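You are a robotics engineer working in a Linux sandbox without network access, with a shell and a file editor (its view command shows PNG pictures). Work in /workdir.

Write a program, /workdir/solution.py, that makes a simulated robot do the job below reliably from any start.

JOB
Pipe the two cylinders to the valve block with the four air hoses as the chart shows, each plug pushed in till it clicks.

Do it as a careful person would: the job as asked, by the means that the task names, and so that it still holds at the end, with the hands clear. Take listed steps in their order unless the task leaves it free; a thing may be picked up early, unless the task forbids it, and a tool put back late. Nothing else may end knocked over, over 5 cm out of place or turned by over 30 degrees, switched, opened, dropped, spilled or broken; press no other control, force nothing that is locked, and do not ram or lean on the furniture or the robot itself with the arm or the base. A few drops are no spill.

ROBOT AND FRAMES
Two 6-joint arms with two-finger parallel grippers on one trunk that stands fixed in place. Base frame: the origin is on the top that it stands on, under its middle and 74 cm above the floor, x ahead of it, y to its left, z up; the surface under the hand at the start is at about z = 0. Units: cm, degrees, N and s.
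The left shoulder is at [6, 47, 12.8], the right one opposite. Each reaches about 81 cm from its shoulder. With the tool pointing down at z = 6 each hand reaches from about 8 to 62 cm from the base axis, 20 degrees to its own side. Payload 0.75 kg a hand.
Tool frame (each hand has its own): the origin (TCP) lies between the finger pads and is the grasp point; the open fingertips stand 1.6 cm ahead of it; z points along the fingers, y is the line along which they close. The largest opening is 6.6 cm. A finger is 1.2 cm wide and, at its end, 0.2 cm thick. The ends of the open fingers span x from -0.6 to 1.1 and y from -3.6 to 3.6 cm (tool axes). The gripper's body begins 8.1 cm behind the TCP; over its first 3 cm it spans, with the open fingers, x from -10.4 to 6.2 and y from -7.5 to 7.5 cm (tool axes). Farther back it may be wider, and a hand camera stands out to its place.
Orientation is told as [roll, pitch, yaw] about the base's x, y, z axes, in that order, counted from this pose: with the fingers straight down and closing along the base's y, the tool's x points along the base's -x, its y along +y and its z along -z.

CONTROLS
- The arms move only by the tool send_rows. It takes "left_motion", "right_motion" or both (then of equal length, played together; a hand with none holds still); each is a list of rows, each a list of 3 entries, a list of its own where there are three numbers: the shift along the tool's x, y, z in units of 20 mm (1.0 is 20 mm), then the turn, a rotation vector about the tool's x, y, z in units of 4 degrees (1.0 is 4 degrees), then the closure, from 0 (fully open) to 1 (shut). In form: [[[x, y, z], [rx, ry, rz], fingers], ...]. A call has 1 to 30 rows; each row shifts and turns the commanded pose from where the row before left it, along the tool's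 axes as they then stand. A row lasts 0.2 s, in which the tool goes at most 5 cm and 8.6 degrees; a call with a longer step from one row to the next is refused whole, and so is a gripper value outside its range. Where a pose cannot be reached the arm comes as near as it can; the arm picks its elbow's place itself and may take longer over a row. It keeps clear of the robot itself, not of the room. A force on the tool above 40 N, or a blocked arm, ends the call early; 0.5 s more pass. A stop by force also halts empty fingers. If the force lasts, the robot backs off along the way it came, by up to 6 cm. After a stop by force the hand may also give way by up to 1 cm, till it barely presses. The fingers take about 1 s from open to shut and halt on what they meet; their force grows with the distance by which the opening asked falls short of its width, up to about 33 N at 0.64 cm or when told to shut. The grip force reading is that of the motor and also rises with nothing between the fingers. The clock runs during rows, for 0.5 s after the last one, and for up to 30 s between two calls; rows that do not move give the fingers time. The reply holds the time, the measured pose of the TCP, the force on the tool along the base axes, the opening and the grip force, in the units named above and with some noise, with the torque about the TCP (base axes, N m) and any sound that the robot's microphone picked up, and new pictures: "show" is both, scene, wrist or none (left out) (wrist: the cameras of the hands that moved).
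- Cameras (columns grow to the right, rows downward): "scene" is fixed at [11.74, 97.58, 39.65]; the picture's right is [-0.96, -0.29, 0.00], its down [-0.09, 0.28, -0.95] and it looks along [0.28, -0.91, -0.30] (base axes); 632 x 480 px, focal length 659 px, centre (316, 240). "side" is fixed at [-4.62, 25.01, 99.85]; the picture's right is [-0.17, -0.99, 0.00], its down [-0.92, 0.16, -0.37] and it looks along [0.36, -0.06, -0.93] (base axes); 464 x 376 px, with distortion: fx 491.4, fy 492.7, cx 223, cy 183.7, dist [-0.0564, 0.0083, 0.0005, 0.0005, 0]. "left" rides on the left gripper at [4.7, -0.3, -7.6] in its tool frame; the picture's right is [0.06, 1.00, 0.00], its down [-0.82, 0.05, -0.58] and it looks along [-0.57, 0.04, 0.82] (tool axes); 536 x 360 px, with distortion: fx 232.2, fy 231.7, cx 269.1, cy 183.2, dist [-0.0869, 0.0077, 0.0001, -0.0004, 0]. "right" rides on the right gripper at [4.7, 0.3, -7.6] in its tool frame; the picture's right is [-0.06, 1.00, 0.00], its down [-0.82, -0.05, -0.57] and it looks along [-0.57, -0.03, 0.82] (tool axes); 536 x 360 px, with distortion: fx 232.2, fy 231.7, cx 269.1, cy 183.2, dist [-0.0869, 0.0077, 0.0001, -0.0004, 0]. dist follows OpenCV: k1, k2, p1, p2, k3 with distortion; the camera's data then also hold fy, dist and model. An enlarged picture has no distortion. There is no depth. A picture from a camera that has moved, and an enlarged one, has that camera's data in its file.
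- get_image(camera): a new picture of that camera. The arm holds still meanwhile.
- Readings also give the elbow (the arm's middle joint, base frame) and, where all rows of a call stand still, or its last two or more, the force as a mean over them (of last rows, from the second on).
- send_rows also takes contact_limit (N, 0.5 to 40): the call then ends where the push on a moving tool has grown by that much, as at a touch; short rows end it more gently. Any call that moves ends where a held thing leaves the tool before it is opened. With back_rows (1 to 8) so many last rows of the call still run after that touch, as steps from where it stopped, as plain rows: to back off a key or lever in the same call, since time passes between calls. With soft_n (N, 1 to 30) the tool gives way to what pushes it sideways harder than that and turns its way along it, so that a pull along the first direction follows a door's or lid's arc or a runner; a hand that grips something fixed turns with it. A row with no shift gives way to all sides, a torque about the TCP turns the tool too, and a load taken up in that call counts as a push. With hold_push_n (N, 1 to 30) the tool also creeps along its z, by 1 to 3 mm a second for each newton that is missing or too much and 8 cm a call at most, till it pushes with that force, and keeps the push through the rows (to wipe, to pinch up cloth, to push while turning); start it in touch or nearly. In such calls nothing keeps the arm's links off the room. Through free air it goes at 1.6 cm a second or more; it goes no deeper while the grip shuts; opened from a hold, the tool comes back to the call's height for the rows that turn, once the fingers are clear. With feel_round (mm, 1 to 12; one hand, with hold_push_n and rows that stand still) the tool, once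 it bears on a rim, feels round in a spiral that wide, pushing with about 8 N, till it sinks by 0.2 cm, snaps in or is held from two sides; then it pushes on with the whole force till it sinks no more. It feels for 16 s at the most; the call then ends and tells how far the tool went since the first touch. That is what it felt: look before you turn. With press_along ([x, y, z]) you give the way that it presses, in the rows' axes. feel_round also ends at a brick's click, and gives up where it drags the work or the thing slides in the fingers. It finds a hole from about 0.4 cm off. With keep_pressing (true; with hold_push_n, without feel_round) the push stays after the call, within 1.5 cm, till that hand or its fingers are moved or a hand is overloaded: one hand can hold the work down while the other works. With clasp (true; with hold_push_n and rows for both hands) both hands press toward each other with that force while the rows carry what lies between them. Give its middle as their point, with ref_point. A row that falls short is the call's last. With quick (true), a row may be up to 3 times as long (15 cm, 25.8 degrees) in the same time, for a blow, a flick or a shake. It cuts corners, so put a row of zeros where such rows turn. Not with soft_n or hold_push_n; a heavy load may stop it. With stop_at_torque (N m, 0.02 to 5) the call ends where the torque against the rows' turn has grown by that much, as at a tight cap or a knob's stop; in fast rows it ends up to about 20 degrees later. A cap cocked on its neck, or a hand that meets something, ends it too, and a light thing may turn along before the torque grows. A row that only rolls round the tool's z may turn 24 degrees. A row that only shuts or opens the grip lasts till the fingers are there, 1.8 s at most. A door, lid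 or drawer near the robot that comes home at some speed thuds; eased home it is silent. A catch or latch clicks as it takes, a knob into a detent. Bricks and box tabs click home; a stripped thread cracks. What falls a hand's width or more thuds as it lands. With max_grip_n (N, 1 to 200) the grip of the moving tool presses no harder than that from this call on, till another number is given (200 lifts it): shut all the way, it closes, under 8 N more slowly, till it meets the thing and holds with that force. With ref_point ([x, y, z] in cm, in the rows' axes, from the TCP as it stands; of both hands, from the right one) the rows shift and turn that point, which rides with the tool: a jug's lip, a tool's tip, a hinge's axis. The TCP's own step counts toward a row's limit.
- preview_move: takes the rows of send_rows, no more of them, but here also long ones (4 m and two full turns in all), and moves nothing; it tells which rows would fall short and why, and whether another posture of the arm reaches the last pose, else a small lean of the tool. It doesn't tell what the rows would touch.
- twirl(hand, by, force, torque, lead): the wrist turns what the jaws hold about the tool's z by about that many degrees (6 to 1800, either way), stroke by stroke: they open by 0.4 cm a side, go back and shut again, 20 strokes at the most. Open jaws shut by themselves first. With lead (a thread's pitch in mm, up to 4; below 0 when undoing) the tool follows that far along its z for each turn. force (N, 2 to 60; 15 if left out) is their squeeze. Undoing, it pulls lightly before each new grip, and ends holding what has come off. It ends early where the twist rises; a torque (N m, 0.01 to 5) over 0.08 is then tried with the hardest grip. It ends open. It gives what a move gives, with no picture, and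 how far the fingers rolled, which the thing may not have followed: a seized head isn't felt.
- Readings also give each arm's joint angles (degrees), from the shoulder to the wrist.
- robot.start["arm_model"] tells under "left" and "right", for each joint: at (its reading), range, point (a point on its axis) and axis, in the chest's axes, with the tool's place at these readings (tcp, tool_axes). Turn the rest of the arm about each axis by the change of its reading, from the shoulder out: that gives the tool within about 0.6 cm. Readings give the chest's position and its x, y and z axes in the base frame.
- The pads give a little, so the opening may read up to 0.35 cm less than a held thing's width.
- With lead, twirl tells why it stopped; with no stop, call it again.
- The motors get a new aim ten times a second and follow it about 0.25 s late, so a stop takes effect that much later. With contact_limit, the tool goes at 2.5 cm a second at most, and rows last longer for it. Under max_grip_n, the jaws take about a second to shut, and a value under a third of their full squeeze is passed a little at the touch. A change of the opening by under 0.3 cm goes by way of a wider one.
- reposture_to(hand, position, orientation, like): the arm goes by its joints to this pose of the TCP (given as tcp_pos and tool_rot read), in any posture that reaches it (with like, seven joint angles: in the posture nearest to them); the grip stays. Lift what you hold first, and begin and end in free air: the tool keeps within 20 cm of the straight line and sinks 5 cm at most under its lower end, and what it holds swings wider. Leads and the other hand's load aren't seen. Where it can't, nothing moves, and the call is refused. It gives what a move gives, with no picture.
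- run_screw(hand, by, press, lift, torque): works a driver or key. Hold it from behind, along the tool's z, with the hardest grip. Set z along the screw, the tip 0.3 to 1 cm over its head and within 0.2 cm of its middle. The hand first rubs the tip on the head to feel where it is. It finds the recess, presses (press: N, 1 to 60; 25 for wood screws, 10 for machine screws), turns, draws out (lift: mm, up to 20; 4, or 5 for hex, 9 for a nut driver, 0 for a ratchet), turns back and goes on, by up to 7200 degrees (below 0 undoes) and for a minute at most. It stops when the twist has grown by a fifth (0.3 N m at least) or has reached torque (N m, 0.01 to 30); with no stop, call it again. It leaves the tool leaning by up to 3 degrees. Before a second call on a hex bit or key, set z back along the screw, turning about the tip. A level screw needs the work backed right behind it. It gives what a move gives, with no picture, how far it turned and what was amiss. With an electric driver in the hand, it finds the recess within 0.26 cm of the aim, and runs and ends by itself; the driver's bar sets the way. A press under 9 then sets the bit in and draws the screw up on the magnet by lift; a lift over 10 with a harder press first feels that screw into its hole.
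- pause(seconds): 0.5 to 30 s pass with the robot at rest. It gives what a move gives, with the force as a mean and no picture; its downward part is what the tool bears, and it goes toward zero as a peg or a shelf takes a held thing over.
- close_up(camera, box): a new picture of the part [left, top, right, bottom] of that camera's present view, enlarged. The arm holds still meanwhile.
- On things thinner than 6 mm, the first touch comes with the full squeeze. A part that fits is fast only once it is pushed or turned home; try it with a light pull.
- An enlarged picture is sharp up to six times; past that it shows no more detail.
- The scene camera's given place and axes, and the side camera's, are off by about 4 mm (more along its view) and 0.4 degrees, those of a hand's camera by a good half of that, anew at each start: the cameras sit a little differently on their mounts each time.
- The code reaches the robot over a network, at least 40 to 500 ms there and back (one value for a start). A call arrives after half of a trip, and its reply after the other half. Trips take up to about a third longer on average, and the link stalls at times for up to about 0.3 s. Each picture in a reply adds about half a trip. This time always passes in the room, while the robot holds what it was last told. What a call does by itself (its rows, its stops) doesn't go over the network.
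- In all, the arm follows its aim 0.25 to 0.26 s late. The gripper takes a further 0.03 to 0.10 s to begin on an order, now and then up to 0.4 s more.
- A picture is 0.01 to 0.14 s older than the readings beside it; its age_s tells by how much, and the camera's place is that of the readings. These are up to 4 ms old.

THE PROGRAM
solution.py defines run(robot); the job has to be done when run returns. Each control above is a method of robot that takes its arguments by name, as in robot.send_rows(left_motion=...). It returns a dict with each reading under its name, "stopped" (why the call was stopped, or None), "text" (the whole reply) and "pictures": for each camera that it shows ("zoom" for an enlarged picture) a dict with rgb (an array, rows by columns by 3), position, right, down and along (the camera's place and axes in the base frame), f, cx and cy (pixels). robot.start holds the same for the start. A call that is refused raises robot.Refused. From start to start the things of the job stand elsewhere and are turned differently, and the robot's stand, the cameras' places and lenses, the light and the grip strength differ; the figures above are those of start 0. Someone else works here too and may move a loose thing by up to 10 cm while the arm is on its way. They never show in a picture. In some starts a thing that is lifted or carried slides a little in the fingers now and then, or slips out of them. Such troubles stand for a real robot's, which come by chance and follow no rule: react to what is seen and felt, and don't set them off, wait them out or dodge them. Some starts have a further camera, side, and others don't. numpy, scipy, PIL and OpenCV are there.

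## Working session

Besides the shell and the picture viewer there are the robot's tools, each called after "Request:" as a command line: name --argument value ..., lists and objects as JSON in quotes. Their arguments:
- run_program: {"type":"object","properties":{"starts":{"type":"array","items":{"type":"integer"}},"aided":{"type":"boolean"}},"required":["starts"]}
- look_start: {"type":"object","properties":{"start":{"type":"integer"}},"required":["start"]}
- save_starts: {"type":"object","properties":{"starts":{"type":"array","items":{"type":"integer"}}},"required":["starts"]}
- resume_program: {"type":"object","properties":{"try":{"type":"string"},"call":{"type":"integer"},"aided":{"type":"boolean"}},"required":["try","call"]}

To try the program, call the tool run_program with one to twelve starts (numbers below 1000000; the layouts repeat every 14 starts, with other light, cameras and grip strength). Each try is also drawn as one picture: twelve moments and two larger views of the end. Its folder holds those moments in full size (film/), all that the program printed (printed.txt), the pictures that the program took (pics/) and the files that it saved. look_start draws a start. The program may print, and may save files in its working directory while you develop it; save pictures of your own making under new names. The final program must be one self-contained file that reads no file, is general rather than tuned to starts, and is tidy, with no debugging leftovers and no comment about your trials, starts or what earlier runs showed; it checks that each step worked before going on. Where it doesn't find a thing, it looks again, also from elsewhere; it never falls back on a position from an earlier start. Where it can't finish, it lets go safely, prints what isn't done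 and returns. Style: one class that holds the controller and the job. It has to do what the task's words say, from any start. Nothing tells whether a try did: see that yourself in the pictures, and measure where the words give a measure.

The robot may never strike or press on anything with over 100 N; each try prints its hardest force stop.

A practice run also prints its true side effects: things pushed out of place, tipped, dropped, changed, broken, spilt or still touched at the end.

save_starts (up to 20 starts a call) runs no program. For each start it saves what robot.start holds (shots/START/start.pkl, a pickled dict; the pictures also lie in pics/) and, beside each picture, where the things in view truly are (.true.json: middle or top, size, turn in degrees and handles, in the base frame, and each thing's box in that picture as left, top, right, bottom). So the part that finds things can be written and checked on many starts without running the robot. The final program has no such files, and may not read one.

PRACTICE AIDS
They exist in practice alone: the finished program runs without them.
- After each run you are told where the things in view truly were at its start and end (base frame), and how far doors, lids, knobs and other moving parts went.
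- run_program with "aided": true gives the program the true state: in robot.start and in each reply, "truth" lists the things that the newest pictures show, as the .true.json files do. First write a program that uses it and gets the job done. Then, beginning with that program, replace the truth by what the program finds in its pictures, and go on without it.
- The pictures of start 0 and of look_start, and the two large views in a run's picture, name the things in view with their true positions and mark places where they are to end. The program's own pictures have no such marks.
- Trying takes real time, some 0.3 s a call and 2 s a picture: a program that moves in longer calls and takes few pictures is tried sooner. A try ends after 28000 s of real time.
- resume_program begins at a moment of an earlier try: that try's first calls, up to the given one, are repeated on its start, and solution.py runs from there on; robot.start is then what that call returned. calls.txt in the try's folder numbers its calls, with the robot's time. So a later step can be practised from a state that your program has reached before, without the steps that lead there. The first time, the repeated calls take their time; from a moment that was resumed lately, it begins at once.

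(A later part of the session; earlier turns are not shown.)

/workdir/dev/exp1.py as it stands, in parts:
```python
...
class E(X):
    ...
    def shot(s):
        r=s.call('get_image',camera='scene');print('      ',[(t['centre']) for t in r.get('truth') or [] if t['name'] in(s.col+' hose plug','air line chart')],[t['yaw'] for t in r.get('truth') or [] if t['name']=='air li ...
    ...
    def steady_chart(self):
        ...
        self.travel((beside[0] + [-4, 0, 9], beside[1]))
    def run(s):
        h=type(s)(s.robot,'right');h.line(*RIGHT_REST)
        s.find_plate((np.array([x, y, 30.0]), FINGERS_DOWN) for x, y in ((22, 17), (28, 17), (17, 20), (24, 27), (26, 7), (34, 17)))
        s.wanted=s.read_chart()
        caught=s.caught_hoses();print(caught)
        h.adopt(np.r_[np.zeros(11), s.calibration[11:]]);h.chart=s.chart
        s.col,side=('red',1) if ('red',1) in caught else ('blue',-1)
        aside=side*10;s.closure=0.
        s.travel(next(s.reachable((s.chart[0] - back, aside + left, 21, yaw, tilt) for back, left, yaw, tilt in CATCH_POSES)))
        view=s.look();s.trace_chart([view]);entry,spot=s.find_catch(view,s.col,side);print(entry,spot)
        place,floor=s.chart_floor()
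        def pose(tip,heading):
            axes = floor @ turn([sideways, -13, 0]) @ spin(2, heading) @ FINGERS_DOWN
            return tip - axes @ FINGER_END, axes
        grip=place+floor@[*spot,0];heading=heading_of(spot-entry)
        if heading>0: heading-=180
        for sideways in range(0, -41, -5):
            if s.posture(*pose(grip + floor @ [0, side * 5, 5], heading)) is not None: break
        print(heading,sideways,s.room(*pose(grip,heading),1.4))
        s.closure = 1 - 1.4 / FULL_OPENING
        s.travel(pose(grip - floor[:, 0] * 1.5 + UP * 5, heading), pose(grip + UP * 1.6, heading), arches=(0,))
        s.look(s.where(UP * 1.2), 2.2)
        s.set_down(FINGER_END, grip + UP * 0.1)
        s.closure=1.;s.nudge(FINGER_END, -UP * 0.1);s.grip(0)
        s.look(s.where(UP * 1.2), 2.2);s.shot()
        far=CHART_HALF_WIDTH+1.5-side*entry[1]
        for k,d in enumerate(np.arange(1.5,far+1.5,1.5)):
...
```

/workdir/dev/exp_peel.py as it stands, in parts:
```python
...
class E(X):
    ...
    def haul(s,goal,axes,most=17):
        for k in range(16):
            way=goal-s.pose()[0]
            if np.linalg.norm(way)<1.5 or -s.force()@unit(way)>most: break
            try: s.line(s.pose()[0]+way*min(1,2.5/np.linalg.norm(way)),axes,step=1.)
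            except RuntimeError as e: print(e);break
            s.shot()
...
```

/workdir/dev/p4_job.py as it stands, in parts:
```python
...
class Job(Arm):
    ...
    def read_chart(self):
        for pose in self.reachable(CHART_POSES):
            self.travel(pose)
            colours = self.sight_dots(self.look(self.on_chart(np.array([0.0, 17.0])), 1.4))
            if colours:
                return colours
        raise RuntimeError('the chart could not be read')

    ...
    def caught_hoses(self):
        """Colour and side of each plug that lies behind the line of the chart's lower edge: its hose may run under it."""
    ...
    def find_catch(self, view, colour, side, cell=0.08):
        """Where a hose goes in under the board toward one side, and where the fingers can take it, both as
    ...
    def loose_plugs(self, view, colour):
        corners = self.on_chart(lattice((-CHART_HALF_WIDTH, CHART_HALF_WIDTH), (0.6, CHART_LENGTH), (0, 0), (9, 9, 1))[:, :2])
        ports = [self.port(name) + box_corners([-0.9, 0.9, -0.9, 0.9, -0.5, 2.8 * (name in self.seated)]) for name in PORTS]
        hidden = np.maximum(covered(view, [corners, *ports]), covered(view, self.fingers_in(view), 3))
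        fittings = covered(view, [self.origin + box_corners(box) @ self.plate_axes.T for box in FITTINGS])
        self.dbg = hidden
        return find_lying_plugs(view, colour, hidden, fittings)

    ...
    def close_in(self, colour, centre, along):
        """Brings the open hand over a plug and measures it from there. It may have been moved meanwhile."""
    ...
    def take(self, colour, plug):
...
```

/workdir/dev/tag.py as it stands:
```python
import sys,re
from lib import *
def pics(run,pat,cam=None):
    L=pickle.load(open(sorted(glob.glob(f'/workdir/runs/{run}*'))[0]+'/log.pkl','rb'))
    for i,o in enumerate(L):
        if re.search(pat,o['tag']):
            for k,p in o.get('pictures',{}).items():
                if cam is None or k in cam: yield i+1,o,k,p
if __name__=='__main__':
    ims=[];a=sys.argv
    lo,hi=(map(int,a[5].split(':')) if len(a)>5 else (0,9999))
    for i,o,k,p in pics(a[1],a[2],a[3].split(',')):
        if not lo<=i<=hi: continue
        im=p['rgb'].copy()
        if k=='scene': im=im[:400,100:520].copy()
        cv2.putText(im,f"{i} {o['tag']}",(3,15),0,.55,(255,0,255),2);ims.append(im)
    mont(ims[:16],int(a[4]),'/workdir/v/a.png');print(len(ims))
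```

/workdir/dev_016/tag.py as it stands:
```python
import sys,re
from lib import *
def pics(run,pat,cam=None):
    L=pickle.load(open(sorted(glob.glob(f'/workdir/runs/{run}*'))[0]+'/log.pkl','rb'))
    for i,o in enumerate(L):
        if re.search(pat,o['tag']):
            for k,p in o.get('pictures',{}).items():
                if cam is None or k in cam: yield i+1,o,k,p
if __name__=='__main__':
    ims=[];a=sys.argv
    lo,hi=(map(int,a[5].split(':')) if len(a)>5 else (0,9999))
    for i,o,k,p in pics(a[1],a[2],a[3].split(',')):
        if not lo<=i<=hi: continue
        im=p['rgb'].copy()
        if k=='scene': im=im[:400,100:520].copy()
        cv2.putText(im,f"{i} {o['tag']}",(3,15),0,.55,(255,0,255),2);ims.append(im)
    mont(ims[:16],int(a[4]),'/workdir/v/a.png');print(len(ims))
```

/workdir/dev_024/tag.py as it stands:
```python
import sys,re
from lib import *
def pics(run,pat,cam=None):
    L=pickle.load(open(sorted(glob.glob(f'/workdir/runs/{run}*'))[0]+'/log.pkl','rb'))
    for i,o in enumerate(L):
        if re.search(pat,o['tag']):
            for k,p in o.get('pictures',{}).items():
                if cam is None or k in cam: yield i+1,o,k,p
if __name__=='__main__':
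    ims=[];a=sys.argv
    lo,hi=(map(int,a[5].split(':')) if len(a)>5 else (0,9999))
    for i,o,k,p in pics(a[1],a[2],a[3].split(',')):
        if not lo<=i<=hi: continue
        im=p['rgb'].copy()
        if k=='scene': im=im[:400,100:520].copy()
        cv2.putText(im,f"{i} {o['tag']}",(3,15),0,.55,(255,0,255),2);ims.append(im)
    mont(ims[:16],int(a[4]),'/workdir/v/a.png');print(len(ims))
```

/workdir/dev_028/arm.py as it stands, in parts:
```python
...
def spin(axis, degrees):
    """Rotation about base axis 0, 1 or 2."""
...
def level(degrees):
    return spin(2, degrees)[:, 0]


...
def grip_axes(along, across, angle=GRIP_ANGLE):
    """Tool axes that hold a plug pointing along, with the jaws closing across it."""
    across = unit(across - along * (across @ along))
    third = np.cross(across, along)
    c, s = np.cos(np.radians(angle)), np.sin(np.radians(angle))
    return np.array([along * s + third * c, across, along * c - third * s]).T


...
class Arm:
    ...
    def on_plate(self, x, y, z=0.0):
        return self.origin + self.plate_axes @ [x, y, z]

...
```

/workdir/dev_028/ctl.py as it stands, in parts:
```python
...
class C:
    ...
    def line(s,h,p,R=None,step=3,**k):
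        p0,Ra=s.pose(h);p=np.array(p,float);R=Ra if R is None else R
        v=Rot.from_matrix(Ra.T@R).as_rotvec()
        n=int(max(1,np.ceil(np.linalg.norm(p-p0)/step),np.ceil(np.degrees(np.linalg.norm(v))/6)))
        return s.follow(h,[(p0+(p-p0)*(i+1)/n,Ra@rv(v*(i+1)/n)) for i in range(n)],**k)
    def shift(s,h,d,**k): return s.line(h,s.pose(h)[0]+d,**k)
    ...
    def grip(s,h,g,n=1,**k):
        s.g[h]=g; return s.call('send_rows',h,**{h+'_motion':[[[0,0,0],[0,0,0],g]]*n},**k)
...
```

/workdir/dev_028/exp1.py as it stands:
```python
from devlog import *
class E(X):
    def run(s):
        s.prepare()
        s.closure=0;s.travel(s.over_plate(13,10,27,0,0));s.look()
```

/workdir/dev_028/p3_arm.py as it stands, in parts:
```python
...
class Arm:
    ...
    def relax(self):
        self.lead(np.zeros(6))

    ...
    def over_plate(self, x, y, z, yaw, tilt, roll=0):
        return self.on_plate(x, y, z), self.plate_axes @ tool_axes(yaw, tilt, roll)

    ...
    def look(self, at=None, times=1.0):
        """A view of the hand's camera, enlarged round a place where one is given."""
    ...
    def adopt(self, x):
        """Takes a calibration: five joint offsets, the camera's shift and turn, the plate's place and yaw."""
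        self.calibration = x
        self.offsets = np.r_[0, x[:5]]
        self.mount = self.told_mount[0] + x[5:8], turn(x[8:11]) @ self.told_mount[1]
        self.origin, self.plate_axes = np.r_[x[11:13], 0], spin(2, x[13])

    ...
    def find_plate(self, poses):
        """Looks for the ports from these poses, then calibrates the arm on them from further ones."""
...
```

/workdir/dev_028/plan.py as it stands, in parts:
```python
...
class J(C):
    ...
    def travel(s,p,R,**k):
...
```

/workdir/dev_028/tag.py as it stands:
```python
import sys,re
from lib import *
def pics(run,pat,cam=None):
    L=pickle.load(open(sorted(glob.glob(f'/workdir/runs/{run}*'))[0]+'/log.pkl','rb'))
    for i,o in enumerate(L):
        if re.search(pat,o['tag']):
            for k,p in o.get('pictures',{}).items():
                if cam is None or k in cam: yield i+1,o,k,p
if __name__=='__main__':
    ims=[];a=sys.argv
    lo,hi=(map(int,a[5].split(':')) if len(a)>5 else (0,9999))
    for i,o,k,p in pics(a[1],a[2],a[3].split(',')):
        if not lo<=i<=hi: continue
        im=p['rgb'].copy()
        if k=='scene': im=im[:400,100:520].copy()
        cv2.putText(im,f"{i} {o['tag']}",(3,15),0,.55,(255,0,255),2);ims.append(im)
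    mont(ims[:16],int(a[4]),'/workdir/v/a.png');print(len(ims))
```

```bash
cd /workdir; for n in 0 11 10 5; do echo == $n; grep -A200 "set_down" runs/032_start$n/trace.txt | grep -E "^       \[|stopped|run<go" | grep -v PIC| sed 's/\], \[/ |/g;s/[][,]//g' | cut -c1-150; done | grep -v "run<go.*xxx" | awk '/^==/{print;next} /run<go/{p=$4" "$5" "$6" w"$12;next} {print p, $0}' | cut -c1-170; cd dev; python3 tag.py 032_start0 '^run' zoom 3
```

```text
== 0
23.9 3.13 1.63 w0.28        51.5 42.2 0.7 |46.1 1.0 0.7 |58.4 15.0 13.3 -90.0 24.74 -40.27 24.82 0.9 0.3 -1.0 -3.0 1.4 4.9 6.6
23.97 4.2 1.62 w0.28        51.4 43.2 0.7 |45.8 2.1 0.7 |58.7 15.8 13.3 -92.0 24.74 -40.27 24.83 0.2 0.1 0.2 5.0 -6.3 1.0 6.6
24.2 6.49 1.65 w0.28        51.7 44.9 0.7 |45.5 4.5 0.7 |58.7 17.2 13.3 -95.0 24.74 -40.27 24.83 -0.9 -0.1 -0.2 4.6 -4.7 -1.7 6.6
24.2 6.49 1.65 w0.28        51.7 45.2 0.7 |45.6 4.9 0.7 |59.1 17.8 13.3 -92.0 24.74 -40.27 24.83 -0.9 -0.1 -0.2 4.6 -4.7 -1.7 6.6
24.05 7.84 1.72 w0.3        51.6 45.2 0.7 |45.6 5.9 0.7 |59.1 17.9 13.3 -92.0 54.73 -1.13 9.09 -8.2 -4.2 19.1 5.8 -4.8 -2.9 0.26
24.14 9.1 1.92 w0.3        51.6 45.3 0.7 |45.6 7.1 0.7 |59.0 17.9 13.3 -91.0 54.73 -1.1 9.09 -5.8 -3.5 17.9 6.5 -7.0 -2.4 0.26
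23.93 9.99 1.86 w0.3        51.6 45.4 0.7 |45.5 8.0 0.7 |58.5 18.2 13.3 -90.0 54.63 -0.97 9.08 -4.9 -2.2 17.8 5.9 -9.1 -3.5 0.25
23.37 10.95 1.93 w0.3        51.6 45.8 0.7 |45.4 8.9 0.7 |57.7 18.8 13.3 -89.0 54.28 -0.54 9.1 -1.2 4.1 17.4 6.2 -12.8 -2.0 0.25
23.38 12.29 1.81 w0.3        51.7 46.7 0.7 |45.2 10.4 0.7 |57.3 19.5 13.3 -90.0 53.56 0.33 9.07 -0.9 6.9 15.3 4.5 -17.6 -2.6 0.26
23.75 14.03 2. w0.28        51.9 47.5 0.7 |45.0 12.4 0.7 |57.3 20.0 13.4 -92.0 52.78 1.18 9.08 0.4 11.7 14.9 2.0 -21.0 -2.2 0.34
== 11
23.94 7.28 1.62 w0.28        50.4 42.1 0.7 |45.6 0.7 0.7 |58.4 15.0 13.3 -90.0 24.62 -40.24 24.85 0.6 -0.6 0.1 0.3 -0.2 3.7 6.62
23.7 8.55 1.68 w0.28        50.7 42.8 0.7 |45.7 1.9 0.7 |58.7 15.7 13.3 -92.0 24.61 -40.24 24.85 1.2 0.5 0.8 4.7 -5.5 -0.3 6.62
23.9 10.49 1.66 w0.28        51.2 44.1 0.7 |45.7 3.9 0.7 |58.9 16.8 13.3 -94.0 24.61 -40.24 24.86 0.3 0.2 -0.2 4.9 -4.3 -0.6 6.62
23.9 10.49 1.66 w0.28        51.3 44.3 0.7 |45.7 4.2 0.7 |59.0 16.9 13.3 -93.0 24.61 -40.24 24.86 0.3 0.2 -0.2 4.9 -4.3 -0.6 6.62
23.68 11.85 1.69 w0.28        51.2 44.3 0.7 |45.7 5.2 0.7 |59.0 16.9 13.3 -93.0 53.71 -1.66 9.02 -5.4 -4.3 16.8 5.4 -4.5 -1.3 0.32
23.85 13.18 1.94 w0.29        51.1 44.3 0.7 |45.8 6.6 0.7 |58.8 17.0 13.3 -93.0 53.7 -1.57 8.99 -4.8 -2.5 15.6 6.5 -6.0 -2.3 0.31
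23.59 13.97 1.93 w0.29        50.9 44.4 0.7 |45.8 7.3 0.7 |58.2 17.3 13.3 -91.0 53.6 -1.45 9.0 -3.6 -1.6 16.2 6.7 -7.8 -1.2 0.26
23.59 15.54 2. w0.23        50.8 44.6 0.7 |45.8 9.0 0.7 |57.7 17.8 13.3 -90.0 53.32 -1.08 9.02 -2.2 0.7 15.8 6.4 -11.2 -1.7 0.3
23.6 16.76 1.87 w0.21        50.7 45.4 0.7 |45.7 10.2 0.7 |57.3 18.3 13.3 -91.0 52.83 -0.48 8.99 -1.8 5.3 15.4 4.1 -15.1 -0.5 0.31
23.61 18.54 1.89 w0.23        51.0 46.9 0.7 |45.6 12.0 0.7 |56.8 19.2 13.3 -93.0 51.79 0.58 8.97 -1.2 9.5 13.9 5.1 -18.6 -1.6 0.34
23.63 19.81 1.95 w0.23        51.2 47.3 0.8 |45.5 13.3 0.7 |56.7 19.4 13.3 -93.0 51.58 0.84 8.99 1.3 12.1 14.5 4.0 -22.0 -0.1 0.34
21.24 21.34 2.33 w0.2        51.2 48.5 0.8 |44.8 14.8 0.6 |55.1 20.3 13.6 -90.0 50.84 1.58 9.04 -1.1 11.4 14.0 7.0 -21.8 -0.9 0.3
22.33 20.11 1.61 w0.16        51.2 48.1 0.7 |44.8 13.6 0.7 |56.3 19.1 13.3 -89.0 52.19 0.16 8.97 -3.4 3.9 14.4 -4.1 5.8 6.6 0.27
18.95 10.07 24.23 w6.59        50.9 47.2 0.7 |44.8 12.2 0.7 |57.3 18.0 13.3 -89.0 49.6 -11.26 18.3 4.9 2.1 -1.7 -5.6 2.6 -3.6 6.62
== 10
23.62 5.38 1.52 w0.31        55.3 41.1 0.7 |50.8 0.1 0.7 |63.2 15.0 13.3 -90.0 24.74 -40.31 24.75 0.4 0.4 0.3 -3.6 2.6 1.9 6.59
23.14 6.44 1.46 w0.31        55.3 41.7 0.7 |50.4 1.2 0.7 |63.1 15.7 13.3 -91.0 24.74 -40.31 24.76 0.2 -0.7 0.1 5.4 -4.9 -1.1 6.59
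23.53 8.75 1.57 w0.31        56.5 43.3 0.7 |49.9 3.5 0.7 |63.3 17.1 13.3 -93.0 24.74 -40.32 24.76 0.6 0.1 0.5 6.5 -4.0 -1.8 6.59
23.53 8.75 1.57 w0.31        56.4 43.4 0.7 |50.0 3.6 0.7 |63.3 17.1 13.3 -93.0 24.74 -40.32 24.76 0.6 0.1 0.5 6.5 -4.0 -1.8 6.59
23.69 10.04 1.81 w0.32        56.8 44.3 0.7 |49.7 4.9 0.7 |63.2 17.9 13.3 -95.0 61.08 -6.42 8.57 1.6 0.6 1.6 6.8 -4.0 -1.1 0.0
23.47 11.53 1.86 w0.32        57.2 45.5 0.7 |49.5 6.3 0.7 |62.8 18.9 13.3 -96.0 61.05 -6.45 8.49 -0.1 0.0 1.7 6.3 -4.0 -2.1 0.0
23.46 12.76 1.79 w0.32        57.6 46.5 0.7 |49.3 7.5 0.7 |62.6 19.8 13.3 -98.0 61.05 -6.46 8.42 0.4 -0.2 1.8 6.3 -4.2 -3.1 0.0
23.43 14.41 1.78 w0.32        58.0 47.7 0.7 |49.1 9.2 0.7 |62.3 21.0 13.3 -99.0 61.04 -6.43 8.36 0.2 0.0 1.4 5.2 -3.3 -1.6 0.0
23.47 15.96 1.86 w0.32        58.5 48.8 0.7 |49.2 10.7 0.7 |62.0 22.1 13.3 -99.0 60.96 -6.51 7.58 6.5 2.5 -1.7 5.0 -2.9 -1.5 0.0
23.52 17.42 1.77 w0.32        58.9 49.9 0.7 |49.3 12.2 0.7 |61.8 23.3 13.3 -100.0 60.95 -6.51 7.55 4.8 0.7 -0.8 4.6 -2.5 -1.9 0.0
23.54 18.98 1.78 w0.32        59.3 51.2 0.7 |49.0 13.8 0.6 |61.6 24.5 13.3 -101.0 60.95 -6.51 7.54 3.7 1.1 -0.1 5.2 -3.6 -1.4 0.0
23.48 20.44 1.78 w0.32        59.7 52.5 0.7 |48.6 15.3 0.7 |61.4 25.8 13.3 -101.0 60.91 -6.52 7.51 2.7 1.4 -1.0 5.3 -3.5 -1.9 0.0
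23.49 22.01 1.8 w0.32        59.7 53.9 0.7 |48.4 16.8 0.7 |61.2 27.0 13.3 -102.0 60.91 -6.52 7.51 3.3 1.1 -0.5 5.0 -2.5 -1.3 0.0
20.76 22.5 2.19 w0.32        58.4 54.1 0.7 |47.1 17.2 0.7 |59.2 28.2 13.3 -99.0 60.91 -6.52 7.5 3.5 0.0 -0.7 5.8 -2.0 -1.7 0.0
20.69 13.94 2.22 w0.32        54.4 47.3 0.7 |47.8 8.9 0.7 |60.2 21.9 13.3 -93.0 60.91 -6.51 7.5 3.2 0.9 -0.3 -4.3 2.5 1.0 0.0
19.09 10.02 24.32 w6.57        54.4 47.3 0.7 |47.7 8.4 0.7 |60.3 21.9 13.3 -93.0 57.03 -11.29 18.35 5.6 1.0 -1.7 -6.0 3.2 -3.5 6.62
== 5
24.14 -16.47 1.76 w0.2        42.8 29.1 0.7 |54.1 -9.8 0.7 |58.4 15.1 13.3 -90.0 24.78 -40.09 25.03 0.7 0.5 0.4 -3.0 3.3 8.9 6.58
24.69 -17.13 1.76 w0.2        43.2 28.6 0.7 |55.6 -9.5 0.7 |58.9 14.7 13.3 -88.0 24.78 -40.09 25.03 0.0 -0.7 0.5 -7.6 12.2 8.1 6.58
24.99 -18.71 1.75 w0.2        43.8 27.1 0.7 |56.9 -9.6 0.7 |58.8 13.6 13.3 -86.0 24.78 -40.09 25.03 0.5 0.2 0.3 -8.3 13.3 7.2 6.58
24.52 -20.53 1.77 w0.2        44.0 25.4 0.7 |57.3 -8.9 0.8 |58.5 13.1 13.3 -85.0 24.78 -40.09 25.03 -0.2 -0.9 -0.9 -8.3 16.7 7.9 6.58
21.51 -20.75 1.75 w0.2        44.1 25.3 0.7 |54.8 -8.4 0.9 |57.1 13.1 13.3 -88.0 24.77 -40.09 25.03 -0.1 0.0 1.0 9.8 -6.6 4.2 6.58
19.45 -19.66 1.74 w0.2        44.4 26.0 0.7 |52.5 -7.9 0.9 |55.9 13.1 13.3 -91.0 24.77 -40.09 25.04 -0.3 0.3 -0.3 7.3 -8.8 0.3 6.58
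16.15 -5.73 24.32 w6.56        44.4 26.1 0.7 |52.5 -7.9 0.9 |55.9 13.1 13.3 -91.0 24.77 -40.09 25.04 -0.1 0.2 0.6 0.3 -0.7 -2.6 6.58
10
```

View /workdir/v/a.png

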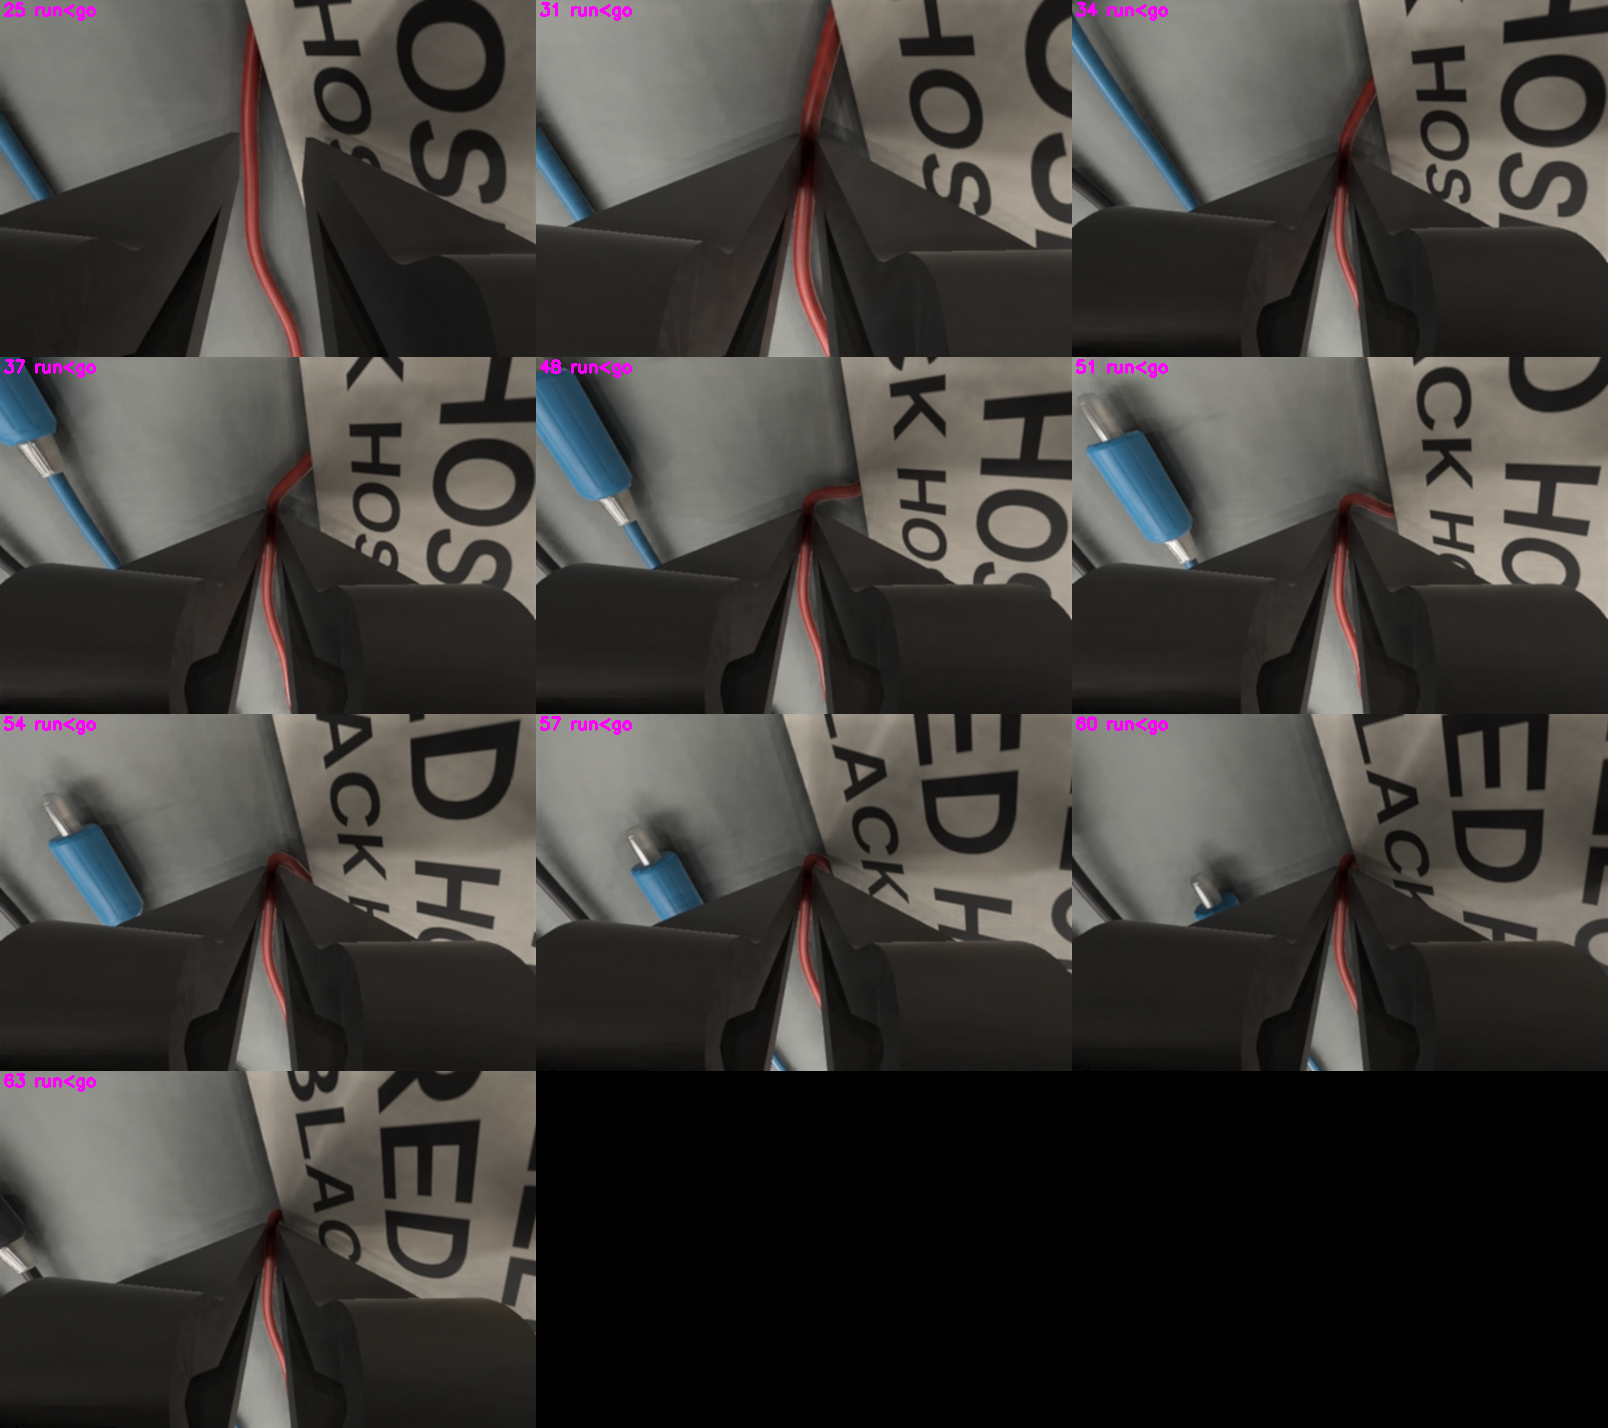

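```bash
cd /workdir/dev; cp exp1.py exp_push.py; python3 - <<'E'
s=open('exp_peel.py').read();s=s[:s.index("    def run(")]+'''    def run(s):
        h=type(s)(s.robot,'right');h.line(*RIGHT_REST)
        s.find_plate((np.array([x, y, 30.0]), FINGERS_DOWN) for x, y in ((22, 17), (28, 17), (17, 20), (24, 27), (26, 7), (34, 17)))
        s.wanted=s.read_chart()
        caught=s.caught_hoses();print(caught)
        h.adopt(np.r_[np.zeros(11), s.calibration[11:]]);h.chart=s.chart
        s.col='red'
        s.travel(s.over_plate(14,4,27,0,0));v=s.look();yc=s.find_catch(v,'red',1)[0][1];ang=42 if 6.3<yc<8.9 else 27;print(yc,ang)
        c=[p for p in s.loose_plugs(v,'red') if p[0]>.8 and p[2][1]<0]
        plug=s.close_in('red',*c[0][1:]);s.take('red',plug);s.held=None
        p,R=s.pose();ax=s.plate_axes@grip_axes(level(135),np.cross(level(135),UP));d=level(90+ang);ax2=s.plate_axes@grip_axes(d,np.cross(d,UP))
        via=[(s.on_plate(18,0,9),s.plate_axes@spin(2,-60)@s.plate_axes.T@R),(s.on_plate(16,14,7),ax)]
        s.travel(*via,arches=(0,));s.shot()
        h.steady_chart();s.shot()
        C=np.array([25,yc,6.5])
        s.line(s.on_plate(*(C+d*(yc+12))),ax2);s.shot()
        s.haul(s.on_plate(*(C+d*(yc+36))),ax2,20);s.shot();s.relax();s.shot()
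        s.shift(-d*7);s.grip(3);s.shift(UP*8);s.closure=0.;s.travel(s.over_plate(15,16,24,0,0));s.look();s.shot()
'''
open('exp1.py','w').write(s)
E
```

```text
(no output)
```

```bash
cd /workdir; ls; ls dev; wc -l dev/p*.py dev/exp1.py dev/devlog.py; cat solution.py
```

```text
dev
dev_016
dev_024
dev_028
pics
runs
shots
solution.py
start0
v
__pycache__
a.py
aid2.py
aided.py
arm.py
ba0.py
ba1.py
ba2.py
cal.pkl
calrun.py
ctl.py
design.py
design_r.py
devlog.py
dry.py
ed.py
exp1.py
exp_peel.py
exp_push.py
fake.py
fits.py
fric.py
lay.py
lib.py
model_ba.py
mont.py
off.py
off2.py
p1_geo.py
p2_see.py
p3_arm.py
p4_job.py
plan.py
ring0.py
servo0.py
servo1.py
show.py
stiff.py
strip.py
t_chart.py
t_find.py
t_find2.py
t_held.py
t_lying.py
t_lying2.py
t_model.py
t_tip.py
t_trace.py
t_trace2.py
tag.py
vw.py
  153 dev/p1_geo.py
  306 dev/p2_see.py
  340 dev/p3_arm.py
  482 dev/p4_job.py
   79 dev/plan.py
   51 dev/exp1.py
   40 dev/devlog.py
 1451 total
import sys; sys.path.insert(0,'/workdir/dev')
from exp1 import *
def run(robot): E(robot).go()
```

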